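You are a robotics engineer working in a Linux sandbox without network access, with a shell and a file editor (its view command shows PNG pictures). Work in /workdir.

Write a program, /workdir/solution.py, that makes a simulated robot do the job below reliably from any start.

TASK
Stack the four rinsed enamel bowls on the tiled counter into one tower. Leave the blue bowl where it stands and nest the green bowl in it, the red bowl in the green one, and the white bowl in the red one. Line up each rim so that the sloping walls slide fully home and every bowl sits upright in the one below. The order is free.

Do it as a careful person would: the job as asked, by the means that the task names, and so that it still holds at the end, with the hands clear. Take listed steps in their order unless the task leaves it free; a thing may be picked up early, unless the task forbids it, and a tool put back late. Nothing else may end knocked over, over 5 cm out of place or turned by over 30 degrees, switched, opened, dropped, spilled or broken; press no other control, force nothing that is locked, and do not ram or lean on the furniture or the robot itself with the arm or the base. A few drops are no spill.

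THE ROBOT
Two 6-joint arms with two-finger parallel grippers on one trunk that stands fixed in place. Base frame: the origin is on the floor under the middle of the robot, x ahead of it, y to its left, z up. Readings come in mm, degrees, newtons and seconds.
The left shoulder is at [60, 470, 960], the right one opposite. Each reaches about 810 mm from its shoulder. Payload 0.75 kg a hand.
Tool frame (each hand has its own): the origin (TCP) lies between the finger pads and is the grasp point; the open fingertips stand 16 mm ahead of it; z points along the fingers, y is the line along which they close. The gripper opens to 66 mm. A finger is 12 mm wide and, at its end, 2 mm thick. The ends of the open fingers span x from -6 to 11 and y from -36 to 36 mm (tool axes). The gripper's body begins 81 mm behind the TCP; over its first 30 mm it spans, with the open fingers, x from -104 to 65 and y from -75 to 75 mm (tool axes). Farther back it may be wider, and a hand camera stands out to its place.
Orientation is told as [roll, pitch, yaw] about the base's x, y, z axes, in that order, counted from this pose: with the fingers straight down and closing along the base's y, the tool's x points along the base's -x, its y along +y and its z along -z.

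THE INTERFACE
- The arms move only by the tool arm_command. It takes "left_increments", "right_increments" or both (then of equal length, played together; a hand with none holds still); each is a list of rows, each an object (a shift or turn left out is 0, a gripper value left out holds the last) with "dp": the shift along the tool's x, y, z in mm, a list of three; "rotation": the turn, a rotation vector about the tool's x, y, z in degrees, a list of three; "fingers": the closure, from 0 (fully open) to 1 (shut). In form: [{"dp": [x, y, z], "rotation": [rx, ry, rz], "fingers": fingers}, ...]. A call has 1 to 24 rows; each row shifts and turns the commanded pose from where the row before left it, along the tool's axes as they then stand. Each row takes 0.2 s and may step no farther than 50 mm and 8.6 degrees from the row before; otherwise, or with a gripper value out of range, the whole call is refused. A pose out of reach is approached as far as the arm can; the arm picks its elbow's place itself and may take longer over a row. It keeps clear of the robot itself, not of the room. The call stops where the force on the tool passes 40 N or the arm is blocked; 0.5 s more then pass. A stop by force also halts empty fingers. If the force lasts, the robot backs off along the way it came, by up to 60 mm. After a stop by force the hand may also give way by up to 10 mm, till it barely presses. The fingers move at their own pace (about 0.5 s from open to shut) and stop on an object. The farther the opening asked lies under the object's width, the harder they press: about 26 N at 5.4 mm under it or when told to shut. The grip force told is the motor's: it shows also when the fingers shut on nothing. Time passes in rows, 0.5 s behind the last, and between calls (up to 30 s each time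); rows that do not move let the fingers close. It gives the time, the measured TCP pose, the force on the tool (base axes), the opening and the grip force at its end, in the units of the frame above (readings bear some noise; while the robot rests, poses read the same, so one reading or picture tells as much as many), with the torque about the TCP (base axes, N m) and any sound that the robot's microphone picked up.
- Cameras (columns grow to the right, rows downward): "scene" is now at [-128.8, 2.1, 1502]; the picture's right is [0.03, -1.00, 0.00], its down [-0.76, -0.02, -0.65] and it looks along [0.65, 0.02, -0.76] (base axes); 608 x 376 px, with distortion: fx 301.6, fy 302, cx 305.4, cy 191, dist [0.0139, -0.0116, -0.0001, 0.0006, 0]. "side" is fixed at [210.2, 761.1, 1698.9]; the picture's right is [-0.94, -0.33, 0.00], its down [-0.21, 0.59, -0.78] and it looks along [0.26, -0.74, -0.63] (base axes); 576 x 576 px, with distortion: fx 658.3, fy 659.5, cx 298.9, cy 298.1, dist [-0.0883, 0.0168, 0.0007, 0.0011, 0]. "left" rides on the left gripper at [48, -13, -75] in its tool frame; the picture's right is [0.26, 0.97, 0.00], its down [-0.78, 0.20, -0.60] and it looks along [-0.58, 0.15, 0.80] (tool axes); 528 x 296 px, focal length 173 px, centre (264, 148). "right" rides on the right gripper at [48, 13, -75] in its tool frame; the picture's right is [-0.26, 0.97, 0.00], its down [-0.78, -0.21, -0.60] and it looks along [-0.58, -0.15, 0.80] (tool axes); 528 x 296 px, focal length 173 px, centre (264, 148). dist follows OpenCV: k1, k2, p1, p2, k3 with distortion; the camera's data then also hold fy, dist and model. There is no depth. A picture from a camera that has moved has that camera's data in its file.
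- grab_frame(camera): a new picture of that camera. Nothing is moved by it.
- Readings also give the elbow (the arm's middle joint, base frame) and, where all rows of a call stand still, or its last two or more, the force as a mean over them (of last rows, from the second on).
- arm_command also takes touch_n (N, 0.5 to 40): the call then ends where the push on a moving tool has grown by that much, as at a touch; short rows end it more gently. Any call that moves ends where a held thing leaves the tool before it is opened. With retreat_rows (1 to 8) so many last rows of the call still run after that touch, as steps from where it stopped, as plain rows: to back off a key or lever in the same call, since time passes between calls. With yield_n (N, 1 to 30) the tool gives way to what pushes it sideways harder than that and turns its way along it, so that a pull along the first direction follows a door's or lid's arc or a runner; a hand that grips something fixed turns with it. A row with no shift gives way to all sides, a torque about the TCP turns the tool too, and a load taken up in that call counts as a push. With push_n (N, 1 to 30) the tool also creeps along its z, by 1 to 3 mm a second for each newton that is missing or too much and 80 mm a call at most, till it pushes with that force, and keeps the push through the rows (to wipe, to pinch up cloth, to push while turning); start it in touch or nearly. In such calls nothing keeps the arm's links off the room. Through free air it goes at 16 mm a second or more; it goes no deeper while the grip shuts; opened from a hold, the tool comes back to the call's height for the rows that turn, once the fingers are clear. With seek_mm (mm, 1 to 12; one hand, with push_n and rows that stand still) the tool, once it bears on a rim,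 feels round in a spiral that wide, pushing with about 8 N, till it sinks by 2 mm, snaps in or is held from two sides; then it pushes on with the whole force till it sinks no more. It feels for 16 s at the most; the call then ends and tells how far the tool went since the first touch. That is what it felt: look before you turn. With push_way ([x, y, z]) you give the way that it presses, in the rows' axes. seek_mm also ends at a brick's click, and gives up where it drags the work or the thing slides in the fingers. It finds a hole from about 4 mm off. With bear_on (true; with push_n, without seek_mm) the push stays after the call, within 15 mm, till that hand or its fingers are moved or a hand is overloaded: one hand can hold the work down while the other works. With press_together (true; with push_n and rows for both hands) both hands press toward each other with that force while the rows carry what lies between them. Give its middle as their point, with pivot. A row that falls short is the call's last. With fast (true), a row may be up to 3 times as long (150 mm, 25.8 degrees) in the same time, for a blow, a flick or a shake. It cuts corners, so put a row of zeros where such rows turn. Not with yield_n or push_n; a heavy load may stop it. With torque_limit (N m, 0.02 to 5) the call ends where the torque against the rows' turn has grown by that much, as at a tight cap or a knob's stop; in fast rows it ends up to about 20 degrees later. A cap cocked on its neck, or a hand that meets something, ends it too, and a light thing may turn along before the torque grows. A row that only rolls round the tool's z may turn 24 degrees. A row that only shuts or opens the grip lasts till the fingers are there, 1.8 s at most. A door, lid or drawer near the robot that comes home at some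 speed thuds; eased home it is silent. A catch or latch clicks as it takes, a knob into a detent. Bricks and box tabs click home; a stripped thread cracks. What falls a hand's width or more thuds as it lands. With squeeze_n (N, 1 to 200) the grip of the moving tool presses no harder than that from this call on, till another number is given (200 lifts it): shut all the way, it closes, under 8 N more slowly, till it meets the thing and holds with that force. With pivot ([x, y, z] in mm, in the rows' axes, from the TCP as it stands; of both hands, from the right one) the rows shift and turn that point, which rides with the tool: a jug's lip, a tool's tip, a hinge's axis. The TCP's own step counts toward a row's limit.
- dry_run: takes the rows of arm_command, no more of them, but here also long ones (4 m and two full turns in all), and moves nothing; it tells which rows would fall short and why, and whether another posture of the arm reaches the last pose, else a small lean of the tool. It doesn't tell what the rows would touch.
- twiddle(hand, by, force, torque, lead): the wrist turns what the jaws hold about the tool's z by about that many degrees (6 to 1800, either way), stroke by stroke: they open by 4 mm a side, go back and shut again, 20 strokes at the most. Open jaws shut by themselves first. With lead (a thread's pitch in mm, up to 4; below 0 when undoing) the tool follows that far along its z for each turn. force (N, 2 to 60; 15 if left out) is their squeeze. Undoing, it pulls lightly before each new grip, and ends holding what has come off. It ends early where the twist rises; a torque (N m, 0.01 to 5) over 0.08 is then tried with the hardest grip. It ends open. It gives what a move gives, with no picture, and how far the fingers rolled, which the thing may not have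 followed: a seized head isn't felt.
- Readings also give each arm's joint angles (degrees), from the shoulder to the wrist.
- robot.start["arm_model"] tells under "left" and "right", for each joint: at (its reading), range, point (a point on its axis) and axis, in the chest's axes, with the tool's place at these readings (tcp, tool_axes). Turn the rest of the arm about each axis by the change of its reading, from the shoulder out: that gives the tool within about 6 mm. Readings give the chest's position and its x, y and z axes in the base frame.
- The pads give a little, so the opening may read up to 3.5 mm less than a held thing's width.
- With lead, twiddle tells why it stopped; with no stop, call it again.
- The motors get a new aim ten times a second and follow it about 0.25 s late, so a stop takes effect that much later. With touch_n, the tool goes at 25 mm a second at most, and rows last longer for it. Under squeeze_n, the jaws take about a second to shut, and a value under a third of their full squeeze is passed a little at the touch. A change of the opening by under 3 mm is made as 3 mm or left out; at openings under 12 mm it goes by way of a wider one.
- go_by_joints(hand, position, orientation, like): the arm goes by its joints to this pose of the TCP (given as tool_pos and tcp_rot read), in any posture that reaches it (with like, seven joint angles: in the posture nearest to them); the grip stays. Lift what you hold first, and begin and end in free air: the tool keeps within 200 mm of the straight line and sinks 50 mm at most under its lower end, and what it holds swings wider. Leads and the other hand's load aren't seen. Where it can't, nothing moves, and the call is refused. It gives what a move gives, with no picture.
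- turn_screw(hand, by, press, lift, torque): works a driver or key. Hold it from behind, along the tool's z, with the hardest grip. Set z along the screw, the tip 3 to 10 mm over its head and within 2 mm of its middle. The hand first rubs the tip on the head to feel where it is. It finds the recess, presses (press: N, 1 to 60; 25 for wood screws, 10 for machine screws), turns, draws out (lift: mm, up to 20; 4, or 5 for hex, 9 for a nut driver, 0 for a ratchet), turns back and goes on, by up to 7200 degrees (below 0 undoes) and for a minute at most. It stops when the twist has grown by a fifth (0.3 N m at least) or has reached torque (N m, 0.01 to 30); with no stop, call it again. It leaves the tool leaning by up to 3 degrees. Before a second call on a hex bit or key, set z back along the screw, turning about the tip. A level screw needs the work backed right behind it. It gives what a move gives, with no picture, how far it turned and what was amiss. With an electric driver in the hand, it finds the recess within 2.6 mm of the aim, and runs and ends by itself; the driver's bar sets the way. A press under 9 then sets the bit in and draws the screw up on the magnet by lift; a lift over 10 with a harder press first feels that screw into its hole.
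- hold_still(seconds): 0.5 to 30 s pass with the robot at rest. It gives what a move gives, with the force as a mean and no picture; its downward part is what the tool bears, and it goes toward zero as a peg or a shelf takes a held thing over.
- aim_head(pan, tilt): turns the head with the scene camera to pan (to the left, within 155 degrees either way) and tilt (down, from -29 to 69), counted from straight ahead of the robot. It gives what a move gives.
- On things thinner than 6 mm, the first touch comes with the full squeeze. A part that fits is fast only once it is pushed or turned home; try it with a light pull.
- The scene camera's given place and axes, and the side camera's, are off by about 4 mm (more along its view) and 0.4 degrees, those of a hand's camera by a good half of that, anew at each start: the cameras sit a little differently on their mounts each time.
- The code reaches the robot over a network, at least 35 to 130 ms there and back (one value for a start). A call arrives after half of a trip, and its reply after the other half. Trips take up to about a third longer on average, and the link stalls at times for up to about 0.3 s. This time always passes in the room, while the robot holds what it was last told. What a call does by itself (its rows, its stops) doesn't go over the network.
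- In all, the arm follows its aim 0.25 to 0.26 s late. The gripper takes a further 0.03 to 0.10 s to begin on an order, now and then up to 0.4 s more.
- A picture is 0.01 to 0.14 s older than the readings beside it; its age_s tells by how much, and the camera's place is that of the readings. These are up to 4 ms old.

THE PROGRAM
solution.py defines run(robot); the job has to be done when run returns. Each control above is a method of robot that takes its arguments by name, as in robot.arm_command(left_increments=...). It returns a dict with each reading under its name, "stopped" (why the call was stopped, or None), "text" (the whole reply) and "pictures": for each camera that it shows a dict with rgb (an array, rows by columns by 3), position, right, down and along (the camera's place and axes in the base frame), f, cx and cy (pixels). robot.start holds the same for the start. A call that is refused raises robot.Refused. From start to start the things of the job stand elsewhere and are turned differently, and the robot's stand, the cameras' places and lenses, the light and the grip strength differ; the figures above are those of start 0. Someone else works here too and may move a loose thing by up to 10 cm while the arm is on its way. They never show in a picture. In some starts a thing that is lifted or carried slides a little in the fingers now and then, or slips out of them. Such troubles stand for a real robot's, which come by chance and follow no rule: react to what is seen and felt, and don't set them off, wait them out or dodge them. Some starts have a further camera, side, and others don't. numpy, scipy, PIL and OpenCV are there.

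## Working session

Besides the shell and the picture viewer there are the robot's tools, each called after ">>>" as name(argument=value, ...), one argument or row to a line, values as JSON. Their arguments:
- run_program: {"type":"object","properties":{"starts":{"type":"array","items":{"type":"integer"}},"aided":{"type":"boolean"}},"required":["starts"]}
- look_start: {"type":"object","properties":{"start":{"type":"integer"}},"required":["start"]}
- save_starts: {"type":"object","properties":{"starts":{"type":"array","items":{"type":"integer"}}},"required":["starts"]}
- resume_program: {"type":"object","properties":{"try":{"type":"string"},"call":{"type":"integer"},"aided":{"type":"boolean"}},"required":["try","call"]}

Start 0 reads:
clock: 0.0
left_tool_pos: [300.4, 470.1, 1165.3]
left_tcp_rot: [0.1, 0.4, 0.2]
left_force: [-0.6, 0.2, 0.4]
left_ft_torque: [-0.03, 0.09, -0.04]
left_finger_gap: 65.9
left_finger_force: 0.0
left_joint angles: [0.0, -18.8, 0.0, 89.0, -0.1, 110.3, 0.1]
left_elbow: [20.2, 470.0, 1263.0]
right_tool_pos: [296.2, -195.0, 1168.5]
right_tcp_rot: [-0.5, 0.2, 0.1]
right_force: [-0.4, -0.7, -1.0]
right_ft_torque: [0.05, -0.03, 0.0]
right_finger_gap: 65.9
right_finger_force: 0.0
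right_joint angles: [49.4, 5.3, 0.0, 62.1, -0.1, 113.1, 49.2]
right_elbow: [117.0, -404.0, 1252.9]
chest position: [0.0, -0.2, 960.2]
chest axes: [[1.0, -0.0002, 0.0], [0.0002, 1.0, 0.0], [0.0, 0.0, 1.0]]
head pan, tilt: [1.6, 49.4]
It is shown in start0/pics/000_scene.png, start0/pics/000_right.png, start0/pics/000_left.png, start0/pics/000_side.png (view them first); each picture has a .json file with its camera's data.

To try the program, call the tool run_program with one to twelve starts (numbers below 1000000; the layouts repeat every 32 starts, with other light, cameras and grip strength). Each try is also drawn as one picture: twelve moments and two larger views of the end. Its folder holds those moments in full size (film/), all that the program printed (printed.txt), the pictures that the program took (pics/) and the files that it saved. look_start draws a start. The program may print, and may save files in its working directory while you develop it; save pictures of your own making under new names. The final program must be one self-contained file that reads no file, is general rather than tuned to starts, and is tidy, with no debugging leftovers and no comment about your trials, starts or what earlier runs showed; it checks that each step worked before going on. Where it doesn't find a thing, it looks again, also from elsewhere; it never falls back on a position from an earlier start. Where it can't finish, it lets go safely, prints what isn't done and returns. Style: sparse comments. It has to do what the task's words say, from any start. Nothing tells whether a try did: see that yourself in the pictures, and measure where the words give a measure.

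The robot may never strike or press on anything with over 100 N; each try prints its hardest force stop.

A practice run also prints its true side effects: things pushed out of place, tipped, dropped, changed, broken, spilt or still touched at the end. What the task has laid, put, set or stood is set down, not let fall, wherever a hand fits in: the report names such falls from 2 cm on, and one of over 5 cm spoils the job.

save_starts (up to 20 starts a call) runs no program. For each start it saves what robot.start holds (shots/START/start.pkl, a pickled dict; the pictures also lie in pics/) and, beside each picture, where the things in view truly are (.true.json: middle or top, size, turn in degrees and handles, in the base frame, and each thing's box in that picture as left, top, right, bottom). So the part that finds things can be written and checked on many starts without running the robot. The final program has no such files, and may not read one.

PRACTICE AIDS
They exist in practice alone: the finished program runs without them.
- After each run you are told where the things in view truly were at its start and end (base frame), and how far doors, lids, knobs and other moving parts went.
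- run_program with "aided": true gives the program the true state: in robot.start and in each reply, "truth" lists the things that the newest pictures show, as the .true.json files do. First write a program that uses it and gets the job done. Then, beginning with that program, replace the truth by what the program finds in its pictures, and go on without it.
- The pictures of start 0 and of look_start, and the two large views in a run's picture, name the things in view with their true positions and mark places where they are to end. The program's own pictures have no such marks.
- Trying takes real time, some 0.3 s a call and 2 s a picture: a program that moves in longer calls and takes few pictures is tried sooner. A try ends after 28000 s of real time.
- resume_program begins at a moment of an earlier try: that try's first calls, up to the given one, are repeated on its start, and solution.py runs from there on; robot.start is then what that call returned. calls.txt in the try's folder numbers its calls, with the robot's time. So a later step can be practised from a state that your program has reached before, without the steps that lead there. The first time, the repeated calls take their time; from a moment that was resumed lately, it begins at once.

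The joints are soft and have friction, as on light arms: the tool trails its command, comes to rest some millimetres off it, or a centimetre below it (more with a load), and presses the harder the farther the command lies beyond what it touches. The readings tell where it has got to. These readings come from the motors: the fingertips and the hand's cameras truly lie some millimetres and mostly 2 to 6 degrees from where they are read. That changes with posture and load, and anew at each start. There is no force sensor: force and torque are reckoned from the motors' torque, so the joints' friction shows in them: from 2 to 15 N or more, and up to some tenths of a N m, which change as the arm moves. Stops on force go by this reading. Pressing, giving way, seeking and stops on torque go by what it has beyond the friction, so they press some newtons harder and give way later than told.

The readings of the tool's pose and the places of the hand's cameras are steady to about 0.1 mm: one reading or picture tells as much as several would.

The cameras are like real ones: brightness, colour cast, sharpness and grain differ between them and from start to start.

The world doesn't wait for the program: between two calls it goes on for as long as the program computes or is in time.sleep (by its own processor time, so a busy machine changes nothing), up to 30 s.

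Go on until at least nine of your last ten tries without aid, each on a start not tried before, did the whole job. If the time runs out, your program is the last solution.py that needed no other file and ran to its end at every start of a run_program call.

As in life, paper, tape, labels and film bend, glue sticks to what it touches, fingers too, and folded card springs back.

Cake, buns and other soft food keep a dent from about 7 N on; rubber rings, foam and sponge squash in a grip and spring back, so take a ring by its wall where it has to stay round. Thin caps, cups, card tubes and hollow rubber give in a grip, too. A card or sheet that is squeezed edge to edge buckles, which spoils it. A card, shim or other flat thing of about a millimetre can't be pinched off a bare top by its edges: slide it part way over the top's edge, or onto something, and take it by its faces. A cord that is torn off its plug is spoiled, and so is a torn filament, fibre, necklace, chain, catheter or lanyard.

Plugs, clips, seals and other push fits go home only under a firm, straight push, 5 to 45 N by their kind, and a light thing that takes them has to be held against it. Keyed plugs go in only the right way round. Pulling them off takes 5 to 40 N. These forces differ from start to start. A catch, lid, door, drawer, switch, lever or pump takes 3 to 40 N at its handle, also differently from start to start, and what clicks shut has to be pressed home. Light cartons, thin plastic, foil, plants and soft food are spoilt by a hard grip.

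```bash
cd /workdir; ls -laR . | head -50; cat start0/pics/*.json; nproc; python3 -V; python3 -c "import cv2, scipy, numpy; print(cv2.__version__, scipy.__version__, numpy.__version__)"
```

```text
.:
total 16
drwxr-xr-x  4 agent agent 4096 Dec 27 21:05 .
drwxr-xr-x 22 root  root  4096 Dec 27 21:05 ..
drwxr-xr-x  2 agent agent 4096 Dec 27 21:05 pics
drwxr-xr-x  3 agent agent 4096 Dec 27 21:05 start0

./pics:
total 8
drwxr-xr-x 2 agent agent 4096 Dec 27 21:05 .
drwxr-xr-x 4 agent agent 4096 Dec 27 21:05 ..

./start0:
total 12
drwxr-xr-x 3 agent agent 4096 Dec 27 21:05 .
drwxr-xr-x 4 agent agent 4096 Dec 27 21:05 ..
drwxr-xr-x 2 agent agent 4096 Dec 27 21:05 pics

./start0/pics:
total 1248
drwxr-xr-x 2 agent agent   4096 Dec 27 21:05 .
drwxr-xr-x 3 agent agent   4096 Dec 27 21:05 ..
-rw-r--r-- 1 agent agent    194 Jan  1  1970 000_left.json
-rw-r--r-- 1 agent agent 221431 Jan  1  1970 000_left.png
-rw-r--r-- 1 agent agent    195 Jan  1  1970 000_right.json
-rw-r--r-- 1 agent agent 242625 Jan  1  1970 000_right.png
-rw-r--r-- 1 agent agent    274 Jan  1  1970 000_scene.json
-rw-r--r-- 1 agent agent 295772 Jan  1  1970 000_scene.png
-rw-r--r-- 1 agent agent    275 Jan  1  1970 000_side.json
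-rw-r--r-- 1 agent agent 481990 Jan  1  1970 000_side.png
{"position": [252.8, 456.1, 1240.2], "right": [-0.2594, 0.9658, 0.0055], "down": [0.781, 0.2065, 0.5895], "along": [0.5681, 0.1571, -0.8078], "f": 173.0, "cx": 264.0, "cy": 148.0, "age_s": 0.07}{"position": [248.7, -181.9, 1243.7], "right": [0.2536, 0.9672, -0.0087], "down": [0.78, -0.1992, 0.5932], "along": [0.572, -0.1573, -0.805], "f": 173.0, "cx": 264.0, "cy": 148.0, "age_s": 0.084}{"position": [-128.8, 2.1, 1502.0], "right": [0.0269, -0.9996, 0.0], "down": [-0.7595, -0.0204, -0.6502], "along": [0.6499, 0.0175, -0.7598], "f": 301.6, "cx": 305.4, "cy": 191.0, "fy": 302.0, "dist": [0.0139, -0.0116, -0.0001, 0.0006, 0], "model": "radial", "age_s": 0.097}{"position": [210.2, 761.1, 1698.9], "right": [-0.9443, -0.3292, 0.0], "down": [-0.2063, 0.5919, -0.7792], "along": [0.2565, -0.7358, -0.6268], "f": 658.3, "cx": 298.9, "cy": 298.1, "fy": 659.5, "dist": [-0.0883, 0.0168, 0.0007, 0.0011, 0], "model": "radial", "age_s": 0.086}2
Python 3.13.15
4.12.0 1.16.1 2.3.5
```

View /workdir/start0/pics/000_scene.png

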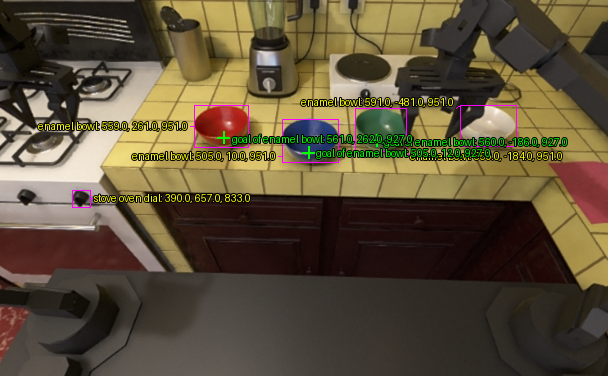

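View /workdir/start0/pics/000_right.png

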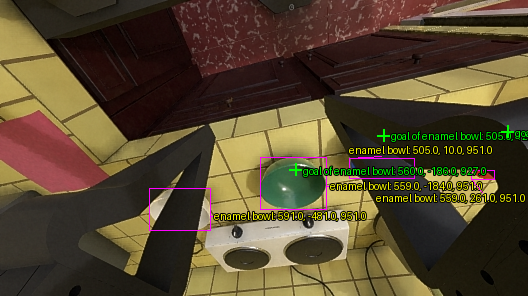

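View /workdir/start0/pics/000_left.png

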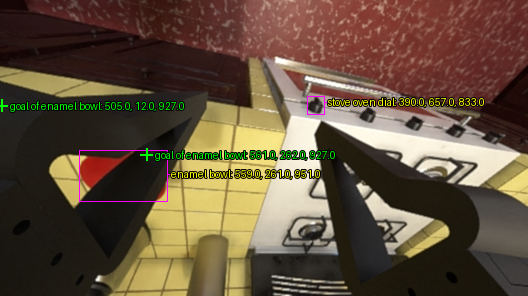

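View /workdir/start0/pics/000_side.png

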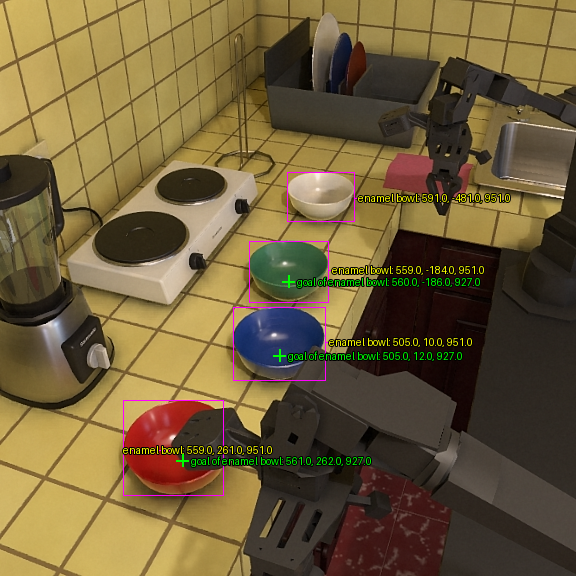

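>>> save_starts(
  starts=[0,1,2,3,4,5,6,7,8,9,10,11,12,13,14,15,16,17,18,19],
)

```text
shots/0: start.pkl, pics/000_scene.true.json, pics/000_right.true.json, pics/000_left.true.json, pics/000_side.true.json
shots/1: start.pkl, pics/000_scene.true.json, pics/000_right.true.json, pics/000_left.true.json, pics/000_side.true.json
shots/2: start.pkl, pics/000_scene.true.json, pics/000_right.true.json, pics/000_left.true.json, pics/000_side.true.json
shots/3: start.pkl, pics/000_scene.true.json, pics/000_right.true.json, pics/000_left.true.json, pics/000_side.true.json
shots/4: start.pkl, pics/000_scene.true.json, pics/000_right.true.json, pics/000_left.true.json, pics/000_side.true.json
shots/5: start.pkl, pics/000_scene.true.json, pics/000_right.true.json, pics/000_left.true.json, pics/000_side.true.json
shots/6: start.pkl, pics/000_scene.true.json, pics/000_right.true.json, pics/000_left.true.json, pics/000_side.true.json
shots/7: start.pkl, pics/000_scene.true.json, pics/000_right.true.json, pics/000_left.true.json, pics/000_side.true.json
shots/8: start.pkl, pics/000_scene.true.json, pics/000_right.true.json, pics/000_left.true.json, pics/000_side.true.json
shots/9: start.pkl, pics/000_scene.true.json, pics/000_right.true.json, pics/000_left.true.json, pics/000_side.true.json
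shots/10: start.pkl, pics/000_scene.true.json, pics/000_right.true.json, pics/000_left.true.json, pics/000_side.true.json
shots/11: start.pkl, pics/000_scene.true.json, pics/000_right.true.json, pics/000_left.true.json, pics/000_side.true.json
shots/12: start.pkl, pics/000_scene.true.json, pics/000_right.true.json, pics/000_left.true.json, pics/000_side.true.json
shots/13: start.pkl, pics/000_scene.true.json, pics/000_right.true.json, pics/000_left.true.json, pics/000_side.true.json
shots/14: start.pkl, pics/000_scene.true.json, pics/000_right.true.json, pics/000_left.true.json, pics/000_side.true.json
shots/15: start.pkl, pics/000_scene.true.json, pics/000_right.true.json, pics/000_left.true.json, pics/000_side.true.json
shots/16: start.pkl, pics/000_scene.true.json, pics/000_right.true.json, pics/000_left.true.json, pics/000_side.true.json
shots/17: start.pkl, pics/000_scene.true.json, pics/000_right.true.json, pics/000_left.true.json, pics/000_side.true.json
shots/18: start.pkl, pics/000_scene.true.json, pics/000_right.true.json, pics/000_left.true.json, pics/000_side.true.json
shots/19: start.pkl, pics/000_scene.true.json, pics/000_right.true.json, pics/000_left.true.json, pics/000_side.true.json
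```

```bash
cd /workdir; ls -la shots/0 shots/0/pics; cat shots/0/pics/000_scene.true.json; echo; cat shots/0/pics/000_side.true.json; echo; python3 -c "
import pickle
d=pickle.load(open('shots/0/start.pkl','rb'))
for k,v in d.items():
    if k=='pictures':
        for c,p in v.items(): print(c,{a:(b.shape if hasattr(b,'shape') and a=='rgb' else b) for a,b in p.items()})
    else: print(k,repr(v))
"
```

```text
shots/0:
total 2576
drwxr-xr-x  3 agent agent    4096 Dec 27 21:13 .
drwxr-xr-x 22 agent agent    4096 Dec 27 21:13 ..
drwxr-xr-x  2 agent agent    4096 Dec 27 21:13 pics
-rw-r--r--  1 agent agent 2624160 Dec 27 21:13 start.pkl

shots/0/pics:
total 1272
drwxr-xr-x 2 agent agent   4096 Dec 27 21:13 .
drwxr-xr-x 3 agent agent   4096 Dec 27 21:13 ..
-rw-r--r-- 1 agent agent    194 Jan  1  1970 000_left.json
-rw-r--r-- 1 agent agent 219179 Jan  1  1970 000_left.png
-rw-r--r-- 1 agent agent   1143 Jan  1  1970 000_left.true.json
-rw-r--r-- 1 agent agent    195 Jan  1  1970 000_right.json
-rw-r--r-- 1 agent agent 244317 Jan  1  1970 000_right.png
-rw-r--r-- 1 agent agent   1203 Jan  1  1970 000_right.true.json
-rw-r--r-- 1 agent agent    274 Jan  1  1970 000_scene.json
-rw-r--r-- 1 agent agent 296645 Jan  1  1970 000_scene.png
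-rw-r--r-- 1 agent agent   1230 Jan  1  1970 000_scene.true.json
-rw-r--r-- 1 agent agent    275 Jan  1  1970 000_side.json
-rw-r--r-- 1 agent agent 494535 Jan  1  1970 000_side.png
-rw-r--r-- 1 agent agent   1203 Jan  1  1970 000_side.true.json
{"time_s": 0.0, "things": [{"name": "enamel bowl", "centre": [559.0, -184.0, 951.0], "size": [145.0, 148.0, 61.0], "yaw": 112.0, "tilt": 0, "foot_top_z": [920.0, 981.0], "box": [355, 108, 406, 151]}, {"name": "enamel bowl", "top": [505.0, 12.0, 924.0], "size": [64.0, 64.0], "yaw": -97.0}, {"name": "enamel bowl", "centre": [559.0, 261.0, 951.0], "size": [145.0, 148.0, 61.0], "yaw": -165.0, "tilt": 0, "foot_top_z": [920.0, 981.0], "box": [194, 105, 248, 147]}, {"name": "enamel bowl", "top": [560.0, -186.0, 924.0], "size": [64.0, 64.0], "yaw": 112.0}, {"name": "enamel bowl", "centre": [591.0, -481.0, 951.0], "size": [145.0, 148.0, 61.0], "yaw": -54.0, "tilt": 0, "foot_top_z": [920.0, 981.0], "box": [460, 105, 516, 146]}, {"name": "enamel bowl", "top": [561.0, 262.0, 924.0], "size": [64.0, 64.0], "yaw": -165.0}, {"name": "enamel bowl", "centre": [505.0, 10.0, 951.0], "size": [145.0, 148.0, 61.0], "yaw": -97.0, "tilt": 0, "foot_top_z": [920.0, 981.0], "box": [282, 119, 338, 162]}, {"name": "stove oven dial", "centre": [390.0, 657.0, 833.0], "handles": [[390.0, 657.0, 833.0]], "moves": "turns", "axis": [1.0, 0.0, 0.0], "pivot": [404.0, 657.0, 833.0], "now": 0.0, "shut_open": [0.0, 260.0], "box": [72, 190, 90, 207]}]}
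{"time_s": 0.0, "things": [{"name": "enamel bowl", "centre": [559.0, -184.0, 951.0], "size": [145.0, 148.0, 61.0], "yaw": 112.0, "tilt": 0, "foot_top_z": [920.0, 981.0], "box": [249, 241, 328, 302]}, {"name": "enamel bowl", "top": [505.0, 12.0, 924.0], "size": [64.0, 64.0], "yaw": -97.0}, {"name": "enamel bowl", "centre": [559.0, 261.0, 951.0], "size": [145.0, 148.0, 61.0], "yaw": -165.0, "tilt": 0, "foot_top_z": [920.0, 981.0], "box": [123, 400, 223, 495]}, {"name": "enamel bowl", "top": [560.0, -186.0, 924.0], "size": [64.0, 64.0], "yaw": 112.0}, {"name": "enamel bowl", "centre": [591.0, -481.0, 951.0], "size": [145.0, 148.0, 61.0], "yaw": -54.0, "tilt": 0, "foot_top_z": [920.0, 981.0], "box": [287, 172, 354, 221]}, {"name": "enamel bowl", "top": [561.0, 262.0, 924.0], "size": [64.0, 64.0], "yaw": -165.0}, {"name": "enamel bowl", "centre": [505.0, 10.0, 951.0], "size": [145.0, 148.0, 61.0], "yaw": -97.0, "tilt": 0, "foot_top_z": [920.0, 981.0], "box": [233, 307, 325, 380]}, {"name": "stove oven dial", "centre": [390.0, 657.0, 833.0], "handles": [[390.0, 657.0, 833.0]], "moves": "turns", "axis": [1.0, 0.0, 0.0], "pivot": [404.0, 657.0, 833.0], "now": 0.0, "shut_open": [0.0, 260.0]}]}
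stopped None
text 'clock: 0.0\nleft_tool_pos: [300.4, 470.1, 1165.3]\nleft_tcp_rot: [0.1, 0.4, 0.2]\nleft_force: [-0.6, 0.2, 0.4]\nleft_ft_torque: [-0.03, 0.09, -0.04]\nleft_finger_gap: 65.9\nleft_finger_force: 0.0\nleft_joint angles: [0.0, -18.8, 0.0, 89.0, -0.1, 110.3, 0.1]\nleft_elbow: [20.2, 470.0, 1263.0]\nright_tool_pos: [296.2, -195.0, 1168.5]\nright_tcp_rot: [-0.5, 0.2, 0.1]\nright_force: [-0.4, -0.7, -1.0]\nright_ft_torque: [0.05, -0.03, 0.0]\nright_finger_gap: 65.9\nright_finger_force: 0.0\nright_joint angles: [49.4, 5.3, 0.0, 62.1, -0.1, 113.1, 49.2]\nright_elbow: [117.0, -404.0, 1252.9]\nchest position: [0.0, -0.2, 960.2]\nchest axes: [[1.0, -0.0002, 0.0], [0.0002, 1.0, 0.0], [0.0, 0.0, 1.0]]\nhead pan, tilt: [1.6, 49.4]'
clock 0.0
left_tool_pos [300.4, 470.1, 1165.3]
left_tcp_rot [0.1, 0.4, 0.2]
left_force [-0.6, 0.2, 0.4]
left_ft_torque [-0.03, 0.09, -0.04]
left_finger_gap 65.9
left_finger_force 0.0
left_joint angles [0.0, -18.8, 0.0, 89.0, -0.1, 110.3, 0.1]
left_elbow [20.2, 470.0, 1263.0]
right_tool_pos [296.2, -195.0, 1168.5]
right_tcp_rot [-0.5, 0.2, 0.1]
right_force [-0.4, -0.7, -1.0]
right_ft_torque [0.05, -0.03, 0.0]
right_finger_gap 65.9
right_finger_force 0.0
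right_joint angles [49.4, 5.3, 0.0, 62.1, -0.1, 113.1, 49.2]
right_elbow [117.0, -404.0, 1252.9]
chest position [0.0, -0.2, 960.2]
chest axes [[1.0, -0.0002, 0.0], [0.0002, 1.0, 0.0], [0.0, 0.0, 1.0]]
head pan, tilt [1.6, 49.4]
scene {'position': array([-128.8,    2.1, 1502. ]), 'right': array([ 0.0269, -0.9996,  0.    ]), 'down': array([-0.7595, -0.0204, -0.6502]), 'along': array([ 0.6499,  0.0175, -0.7598]), 'f': 301.6, 'cx': 305.4, 'cy': 191.0, 'fy': 302.0, 'dist': array([ 0.0139, -0.0116, -0.0001,  0.0006,  0.    ]), 'model': 'radial', 'age_s': 0.097, 'rgb': (376, 608, 3)}
right {'position': array([ 248.7, -181.9, 1243.7]), 'right': array([ 0.2536,  0.9672, -0.0087]), 'down': array([ 0.78  , -0.1992,  0.5932]), 'along': array([ 0.572 , -0.1573, -0.805 ]), 'f': 173.0, 'cx': 264.0, 'cy': 148.0, 'age_s': 0.084, 'rgb': (296, 528, 3)}
left {'position': array([ 252.8,  456.1, 1240.2]), 'right': array([-0.2594,  0.9658,  0.0055]), 'down': array([0.781 , 0.2065, 0.5895]), 'along': array([ 0.5681,  0.1571, -0.8078]), 'f': 173.0, 'cx': 264.0, 'cy': 148.0, 'age_s': 0.07, 'rgb': (296, 528, 3)}
side {'position': array([ 210.2,  761.1, 1698.9]), 'right': array([-0.9443, -0.3292,  0.    ]), 'down': array([-0.2063,  0.5919, -0.7792]), 'along': array([ 0.2565, -0.7358, -0.6268]), 'f': 658.3, 'cx': 298.9, 'cy': 298.1, 'fy': 659.5, 'dist': array([-0.0883,  0.0168,  0.0007,  0.0011,  0.    ]), 'model': 'radial', 'age_s': 0.086, 'rgb': (576, 576, 3)}
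arm_model {'left': {'at': [0.04, -18.79, 0.0, 88.97, -0.1, 110.31, 0.13], 'range': [[-175.0, 175.0], [-104.0, 70.0], [0.0, 0.0], [2.0, 178.0], [-175.0, 175.0], [-105.0, 126.0], [-175.0, 175.0]], 'point': [[60.0, 470.0, -48.1], [60.0, 470.0, 0.0], [60.0, 470.0, 0.0], [19.8, 470.0, 303.2], [207.9, 469.9, 371.0], [302.0, 469.8, 404.9], [301.1, 470.0, 300.2]], 'axis': [[0.0, 0.0, -1.0], [0.0008, 1.0, 0.0], [0.0, 0.0, 0.0], [0.0008, 1.0, 0.0], [-0.9408, 0.0007, -0.3391], [0.0002, 1.0, 0.0016], [0.0085, -0.0016, 1.0]], 'slides': [False, False, False, False, False, False, False], 'tcp': [300.4, 470.1, 205.2], 'tool_axes': [[-1.0, -0.003, 0.0077], [-0.0029, 1.0, 0.0016], [-0.0077, 0.0016, -1.0]]}, 'right': {'at': [49.42, 5.35, 0.0, 62.09, -0.1, 113.1, 49.24], 'range': [[-175.0, 175.0], [-104.0, 70.0], [0.0, 0.0], [2.0, 178.0], [-175.0, 175.0], [-105.0, 126.0], [-175.0, 175.0]], 'point': [[60.0, -470.0, -48.0], [60.0, -470.0, 0.0], [60.0, -470.0, 0.0], [116.7, -403.7, 293.1], [236.9, -263.5, 369.9], [296.9, -193.3, 408.3], [296.4, -194.2, 303.5]], 'axis': [[0.0, 0.0, 1.0], [-0.7595, 0.6505, 0.0], [0.0, 0.0, 0.0], [-0.7595, 0.6505, 0.0], [0.6007, 0.7014, 0.3837], [-0.7591, 0.651, -0.0016], [-0.0049, -0.0081, -1.0]], 'slides': [False, False, False, False, False, False, False], 'tcp': [296.0, -194.9, 208.5], 'tool_axes': [[-1.0, -0.0017, 0.0041], [-0.0017, 1.0, -0.0081], [-0.0041, -0.0081, -1.0]]}}
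```

>>> save_starts(
  starts=[20,21,22,23],
)

```text
shots/20: start.pkl, pics/000_scene.true.json, pics/000_right.true.json, pics/000_left.true.json, pics/000_side.true.json
shots/21: start.pkl, pics/000_scene.true.json, pics/000_right.true.json, pics/000_left.true.json, pics/000_side.true.json
shots/22: start.pkl, pics/000_scene.true.json, pics/000_right.true.json, pics/000_left.true.json, pics/000_side.true.json
shots/23: start.pkl, pics/000_scene.true.json, pics/000_right.true.json, pics/000_left.true.json, pics/000_side.true.json
```

```bash
cd /workdir; cat > summ.py <<'E'
import pickle,json,glob,os
import numpy as np
from PIL import Image, ImageDraw
S=sorted(int(x) for x in os.listdir('shots'))
for s in S:
    d=pickle.load(open(f'shots/{s}/start.pkl','rb'))
    t=json.load(open(f'shots/{s}/pics/000_scene.true.json'))
    print(s,'side' in d, d['left_tool_pos'],d['right_tool_pos'],d['chest position'],d['head pan, tilt'],d['scene']['position'],d['scene']['f'], d['scene']['rgb'].shape)
    print('   ',[(x['centre'],x['size'],x['foot_top_z']) for x in t['things'] if 'centre' in x and 'bowl' in x['name']], set(x['name'] for x in t['things']))
for k in range(0,len(S),12):
    im=Image.new('RGB',(608*3,376*4))
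    for i,s in enumerate(S[k:k+12]):
        a=Image.open(f'shots/{s}/pics/000_scene.png'); ImageDraw.Draw(a).text((5,360),str(s))
        im.paste(a,(608*(i%3),376*(i//3)))
    im.save(f'm{k//12}.png')
E
python3 summ.py
```

```text
Traceback (most recent call last):
  File "/workdir/summ.py", line 8, in <module>
    print(s,'side' in d, d['left_tool_pos'],d['right_tool_pos'],d['chest position'],d['head pan, tilt'],d['scene']['position'],d['scene']['f'], d['scene']['rgb'].shape)
                                                                                                        ~^^^^^^^^^
KeyError: 'scene'
```

```bash
cd /workdir; sed -i "s/'side' in d,/'side' in d['pictures'],/; s/d\['scene'\]/d['pictures']['scene']/g" summ.py; python3 summ.py
```

```text
0 True [300.4, 470.1, 1165.3] [296.2, -195.0, 1168.5] [0.0, -0.2, 960.2] [1.6, 49.4] [-128.8    2.1 1502. ] 301.6 (376, 608, 3)
    [([559.0, -184.0, 951.0], [145.0, 148.0, 61.0], [920.0, 981.0]), ([559.0, 261.0, 951.0], [145.0, 148.0, 61.0], [920.0, 981.0]), ([591.0, -481.0, 951.0], [145.0, 148.0, 61.0], [920.0, 981.0]), ([505.0, 10.0, 951.0], [145.0, 148.0, 61.0], [920.0, 981.0])] {'enamel bowl', 'stove oven dial'}
1 True [275.8, 91.4, 1166.5] [261.1, -127.3, 1168.1] [-0.0, 0.1, 960.1] [-10.6, 34.7] [-119.2  -16.4 1523.7] 276.6 (376, 608, 3)
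    [([504.0, -210.0, 951.0], [145.0, 148.0, 61.0], [920.0, 981.0]), ([519.0, 234.0, 951.0], [145.0, 148.0, 61.0], [920.0, 981.0]), ([525.0, -457.0, 951.0], [145.0, 148.0, 61.0], [920.0, 981.0]), ([596.0, -34.0, 951.0], [145.0, 148.0, 61.0], [920.0, 981.0])] {'enamel bowl'}
2 True [300.9, 469.8, 1165.8] [261.6, -125.4, 1167.5] [0.1, 0.2, 959.9] [0.0, 39.7] [-1.2080e+02  1.0000e-01  1.5158e+03] 242.0 (376, 608, 3)
    [([543.0, -241.0, 951.0], [145.0, 148.0, 61.0], [920.0, 981.0]), ([508.0, 230.0, 951.0], [145.0, 148.0, 61.0], [920.0, 981.0]), ([529.0, -478.0, 951.0], [145.0, 148.0, 61.0], [920.0, 981.0]), ([619.0, 25.0, 951.0], [145.0, 148.0, 61.0], [920.0, 981.0])] {'enamel bowl', 'stove oven dial'}
3 True [300.3, 470.2, 1163.8] [257.1, -135.1, 1168.2] [0.2, 0.1, 959.9] [-12.5, 36.7] [-121.   -19.1 1520.5] 299.2 (376, 608, 3)
    [([449.0, -212.0, 951.0], [145.0, 148.0, 61.0], [920.0, 981.0]), ([520.0, 289.0, 951.0], [145.0, 148.0, 61.0], [920.0, 981.0]), ([459.0, -448.0, 951.0], [145.0, 148.0, 61.0], [920.0, 981.0]), ([560.0, -1.0, 951.0], [145.0, 148.0, 61.0], [920.0, 981.0])] {'enamel bowl', 'stove oven dial'}
4 True [275.6, 92.9, 1167.1] [263.9, -120.2, 1167.6] [-0.1, -0.1, 959.9] [6.3, 39.9] [-121.4    9.5 1515.7] 254.8 (376, 608, 3)
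    [([499.0, -215.0, 951.0], [145.0, 148.0, 61.0], [920.0, 981.0]), ([589.0, 256.0, 951.0], [145.0, 148.0, 61.0], [920.0, 981.0]), ([541.0, -481.0, 951.0], [145.0, 148.0, 61.0], [920.0, 981.0]), ([532.0, -2.0, 951.0], [145.0, 148.0, 61.0], [920.0, 981.0])] {'enamel bowl'}
5 True [300.7, 469.7, 1164.0] [305.5, -180.1, 1167.9] [-0.0, -0.1, 959.8] [-0.8, 29.9] [-1.1540e+02 -1.3000e+00  1.5312e+03] 245.0 (376, 608, 3)
    [([523.0, -218.0, 951.0], [145.0, 148.0, 61.0], [920.0, 981.0]), ([674.0, 258.0, 951.0], [145.0, 148.0, 61.0], [920.0, 981.0]), ([543.0, -451.0, 951.0], [145.0, 148.0, 61.0], [920.0, 981.0]), ([606.0, 28.0, 951.0], [145.0, 148.0, 61.0], [920.0, 981.0])] {'enamel bowl', 'stove oven dial'}
6 True [301.1, 470.0, 1166.0] [240.6, -670.7, 1162.1] [-0.0, 0.1, 959.9] [-11.3, 41.0] [-123.4  -16.6 1514. ] 315.1 (376, 608, 3)
    [([663.0, -192.0, 951.0], [145.0, 148.0, 61.0], [920.0, 981.0]), ([556.0, 216.0, 951.0], [145.0, 148.0, 61.0], [920.0, 981.0]), ([575.0, -403.0, 951.0], [145.0, 148.0, 61.0], [920.0, 981.0])] {'enamel bowl', 'stove oven dial', 'pink dish cloth'}
7 True [300.6, 470.0, 1165.6] [307.6, -176.5, 1168.2] [0.0, 0.1, 960.0] [2.2, 41.0] [-121.9    3.3 1514. ] 295.1 (376, 608, 3)
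    [([404.0, -203.0, 951.0], [145.0, 148.0, 61.0], [920.0, 981.0]), ([545.0, 240.0, 951.0], [145.0, 148.0, 61.0], [920.0, 981.0]), ([510.0, -506.0, 951.0], [145.0, 148.0, 61.0], [920.0, 981.0]), ([486.0, 17.0, 951.0], [145.0, 148.0, 61.0], [920.0, 981.0])] {'enamel bowl', 'stove oven dial', 'left hot plate heat dial', 'right hot plate heat dial'}
8 True [300.3, 470.3, 1163.4] [235.5, -674.5, 1159.1] [0.1, -0.2, 960.0] [-3.6, 38.3] [-120.1   -5.5 1518.1] 277.4 (376, 608, 3)
    [([593.0, -211.0, 951.0], [145.0, 148.0, 61.0], [920.0, 981.0]), ([559.0, 233.0, 951.0], [145.0, 148.0, 61.0], [920.0, 981.0]), ([631.0, -451.0, 951.0], [145.0, 148.0, 61.0], [920.0, 981.0])] {'enamel bowl', 'stove oven dial', 'pink dish cloth'}
9 True [300.3, 469.7, 1168.1] [296.9, -194.4, 1168.2] [0.2, 0.1, 959.8] [-4.1, 48.9] [-128.4   -5.5 1502.8] 269.0 (376, 608, 3)
    [([454.0, -244.0, 951.0], [145.0, 148.0, 61.0], [920.0, 981.0]), ([461.0, 225.0, 951.0], [145.0, 148.0, 61.0], [920.0, 981.0]), ([512.0, -478.0, 951.0], [145.0, 148.0, 61.0], [920.0, 981.0]), ([560.0, -42.0, 951.0], [145.0, 148.0, 61.0], [920.0, 981.0])] {'enamel bowl', 'stove oven dial', 'left hot plate heat dial'}
10 True [300.6, 470.0, 1168.5] [287.9, -207.1, 1168.4] [0.1, -0.0, 959.9] [-5.5, 44.7] [-124.9   -7.8 1508.6] 289.2 (376, 608, 3)
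    [([512.0, -227.0, 951.0], [145.0, 148.0, 61.0], [920.0, 981.0]), ([504.0, 229.0, 951.0], [145.0, 148.0, 61.0], [920.0, 981.0]), ([515.0, -443.0, 951.0], [145.0, 148.0, 61.0], [920.0, 981.0]), ([461.0, -7.0, 951.0], [145.0, 148.0, 61.0], [920.0, 981.0])] {'enamel bowl', 'stove oven dial', 'left hot plate heat dial', 'right hot plate heat dial'}
11 True [277.4, 86.8, 1166.5] [239.0, -672.0, 1158.6] [-0.2, -0.1, 960.0] [-12.5, 34.8] [-119.9  -19.3 1523.4] 273.8 (376, 608, 3)
    [([625.0, -197.0, 951.0], [145.0, 148.0, 61.0], [920.0, 981.0]), ([556.0, 228.0, 951.0], [145.0, 148.0, 61.0], [920.0, 981.0]), ([618.0, -405.0, 951.0], [145.0, 148.0, 61.0], [920.0, 981.0]), ([497.0, 15.0, 951.0], [145.0, 148.0, 61.0], [920.0, 981.0])] {'enamel bowl', 'pink dish cloth'}
12 True [274.1, 95.5, 1167.6] [271.2, -102.3, 1167.8] [-0.1, 0.1, 960.0] [4.7, 46.9] [-126.7    6.6 1505.5] 248.2 (376, 608, 3)
    [([569.0, -189.0, 951.0], [145.0, 148.0, 61.0], [920.0, 981.0]), ([620.0, 299.0, 951.0], [145.0, 148.0, 61.0], [920.0, 981.0]), ([605.0, -444.0, 951.0], [145.0, 148.0, 61.0], [920.0, 981.0]), ([559.0, 5.0, 951.0], [145.0, 148.0, 61.0], [920.0, 981.0])] {'enamel bowl'}
13 True [268.6, 111.1, 1167.5] [267.8, -110.6, 1168.1] [-0.0, -0.1, 960.2] [4.2, 45.3] [-125.3    6.1 1507.7] 245.1 (376, 608, 3)
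    [([516.0, -195.0, 951.0], [145.0, 148.0, 61.0], [920.0, 981.0]), ([604.0, 331.0, 951.0], [145.0, 148.0, 61.0], [920.0, 981.0]), ([541.0, -495.0, 951.0], [145.0, 148.0, 61.0], [920.0, 981.0]), ([633.0, 85.0, 951.0], [145.0, 148.0, 61.0], [920.0, 981.0])] {'enamel bowl'}
14 True [269.5, 109.0, 1166.8] [253.7, -140.0, 1168.0] [-0.1, 0.0, 959.9] [-0.7, 43.9] [-1.2400e+02 -1.0000e+00  1.5098e+03] 275.0 (376, 608, 3)
    [([450.0, -223.0, 951.0], [145.0, 148.0, 61.0], [920.0, 981.0]), ([525.0, 270.0, 951.0], [145.0, 148.0, 61.0], [920.0, 981.0]), ([394.0, -406.0, 951.0], [145.0, 148.0, 61.0], [920.0, 981.0]), ([469.0, 75.0, 951.0], [145.0, 148.0, 61.0], [920.0, 981.0])] {'enamel bowl', 'left hot plate heat dial', 'blender speed dial'}
15 True [271.9, 102.5, 1167.1] [307.8, -175.8, 1168.0] [-0.1, -0.0, 960.0] [-4.8, 53.2] [-132.5   -6.2 1496.9] 246.5 (376, 608, 3)
    [([438.0, -226.0, 951.0], [145.0, 148.0, 61.0], [920.0, 981.0]), ([423.0, 326.0, 951.0], [145.0, 148.0, 61.0], [920.0, 981.0]), ([439.0, -449.0, 951.0], [145.0, 148.0, 61.0], [920.0, 981.0]), ([530.0, 53.0, 951.0], [145.0, 148.0, 61.0], [920.0, 981.0])] {'enamel bowl', 'right hot plate heat dial', 'left hot plate heat dial', 'blender speed dial'}
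16 True [300.6, 470.0, 1166.9] [244.1, -667.3, 1162.7] [-0.1, -0.1, 960.1] [-4.7, 47.4] [-126.8   -6.6 1504.4] 289.7 (376, 608, 3)
    [([584.0, -212.0, 951.0], [145.0, 148.0, 61.0], [920.0, 981.0]), ([457.0, 321.0, 951.0], [145.0, 148.0, 61.0], [920.0, 981.0]), ([486.0, -433.0, 951.0], [145.0, 148.0, 61.0], [920.0, 981.0])] {'enamel bowl', 'stove oven dial', 'pink dish cloth'}
17 True [263.3, 121.8, 1167.5] [305.7, -179.7, 1167.6] [0.1, -0.0, 960.1] [-8.4, 38.8] [-121.2  -12.6 1517.3] 238.0 (376, 608, 3)
    [([522.0, -200.0, 951.0], [145.0, 148.0, 61.0], [920.0, 981.0]), ([604.0, 309.0, 951.0], [145.0, 148.0, 61.0], [920.0, 981.0]), ([540.0, -433.0, 951.0], [145.0, 148.0, 61.0], [920.0, 981.0]), ([641.0, 74.0, 951.0], [145.0, 148.0, 61.0], [920.0, 981.0])] {'enamel bowl'}
18 True [274.7, 93.3, 1167.1] [264.8, -118.0, 1167.7] [-0.1, -0.0, 960.0] [-4.4, 37.1] [-119.4   -6.7 1519.9] 312.7 (376, 608, 3)
    [([504.0, -209.0, 951.0], [145.0, 148.0, 61.0], [920.0, 981.0]), ([564.0, 262.0, 951.0], [145.0, 148.0, 61.0], [920.0, 981.0]), ([646.0, -466.0, 951.0], [145.0, 148.0, 61.0], [920.0, 981.0]), ([572.0, 47.0, 951.0], [145.0, 148.0, 61.0], [920.0, 981.0])] {'enamel bowl'}
19 True [300.5, 469.7, 1164.5] [237.6, -673.0, 1160.1] [-0.0, 0.1, 960.0] [-13.5, 42.6] [-125.2  -19.7 1511.6] 255.4 (376, 608, 3)
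    [([598.0, -203.0, 951.0], [145.0, 148.0, 61.0], [920.0, 981.0]), ([589.0, 273.0, 951.0], [145.0, 148.0, 61.0], [920.0, 981.0]), ([534.0, -502.0, 951.0], [145.0, 148.0, 61.0], [920.0, 981.0])] {'enamel bowl', 'stove oven dial', 'pink dish cloth'}
20 True [300.9, 470.2, 1165.9] [281.7, -215.4, 1167.9] [0.0, 0.1, 960.2] [0.3, 38.5] [-1.2000e+02  4.0000e-01  1.5178e+03] 280.2 (376, 608, 3)
    [([507.0, -316.0, 951.0], [145.0, 148.0, 61.0], [920.0, 981.0]), ([460.0, 291.0, 951.0], [145.0, 148.0, 61.0], [920.0, 981.0]), ([513.0, -516.0, 951.0], [145.0, 148.0, 61.0], [920.0, 981.0]), ([521.0, 38.0, 951.0], [145.0, 148.0, 61.0], [920.0, 981.0])] {'enamel bowl', 'stove oven dial', 'left hot plate heat dial', 'right hot plate heat dial'}
21 True [300.5, 469.6, 1163.9] [293.8, -197.9, 1168.5] [0.2, 0.0, 960.1] [-2.1, 51.2] [-130.4   -2.8 1499.6] 279.4 (376, 608, 3)
    [([415.0, -186.0, 951.0], [145.0, 148.0, 61.0], [920.0, 981.0]), ([405.0, 255.0, 951.0], [145.0, 148.0, 61.0], [920.0, 981.0]), ([491.0, -493.0, 951.0], [145.0, 148.0, 61.0], [920.0, 981.0]), ([511.0, 42.0, 951.0], [145.0, 148.0, 61.0], [920.0, 981.0])] {'enamel bowl', 'stove oven dial', 'left hot plate heat dial', 'right hot plate heat dial'}
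22 True [262.9, 122.0, 1167.1] [256.2, -655.4, 1162.1] [0.1, 0.1, 959.8] [-0.6, 45.8] [-1.2540e+02 -8.0000e-01  1.5071e+03] 282.3 (376, 608, 3)
    [([581.0, -191.0, 951.0], [145.0, 148.0, 61.0], [920.0, 981.0]), ([584.0, 343.0, 951.0], [145.0, 148.0, 61.0], [920.0, 981.0]), ([653.0, -404.0, 951.0], [145.0, 148.0, 61.0], [920.0, 981.0])] {'enamel bowl', 'pink dish cloth'}
23 True [275.2, 91.8, 1166.6] [234.1, -675.7, 1159.6] [-0.0, 0.0, 959.9] [-2.9, 46.3] [-125.9   -4.2 1506.4] 296.4 (376, 608, 3)
    [([601.0, -206.0, 951.0], [145.0, 148.0, 61.0], [920.0, 981.0]), ([566.0, 233.0, 951.0], [145.0, 148.0, 61.0], [920.0, 981.0]), ([504.0, -478.0, 951.0], [145.0, 148.0, 61.0], [920.0, 981.0]), ([579.0, 16.0, 951.0], [145.0, 148.0, 61.0], [920.0, 981.0])] {'enamel bowl', 'pink dish cloth'}
```

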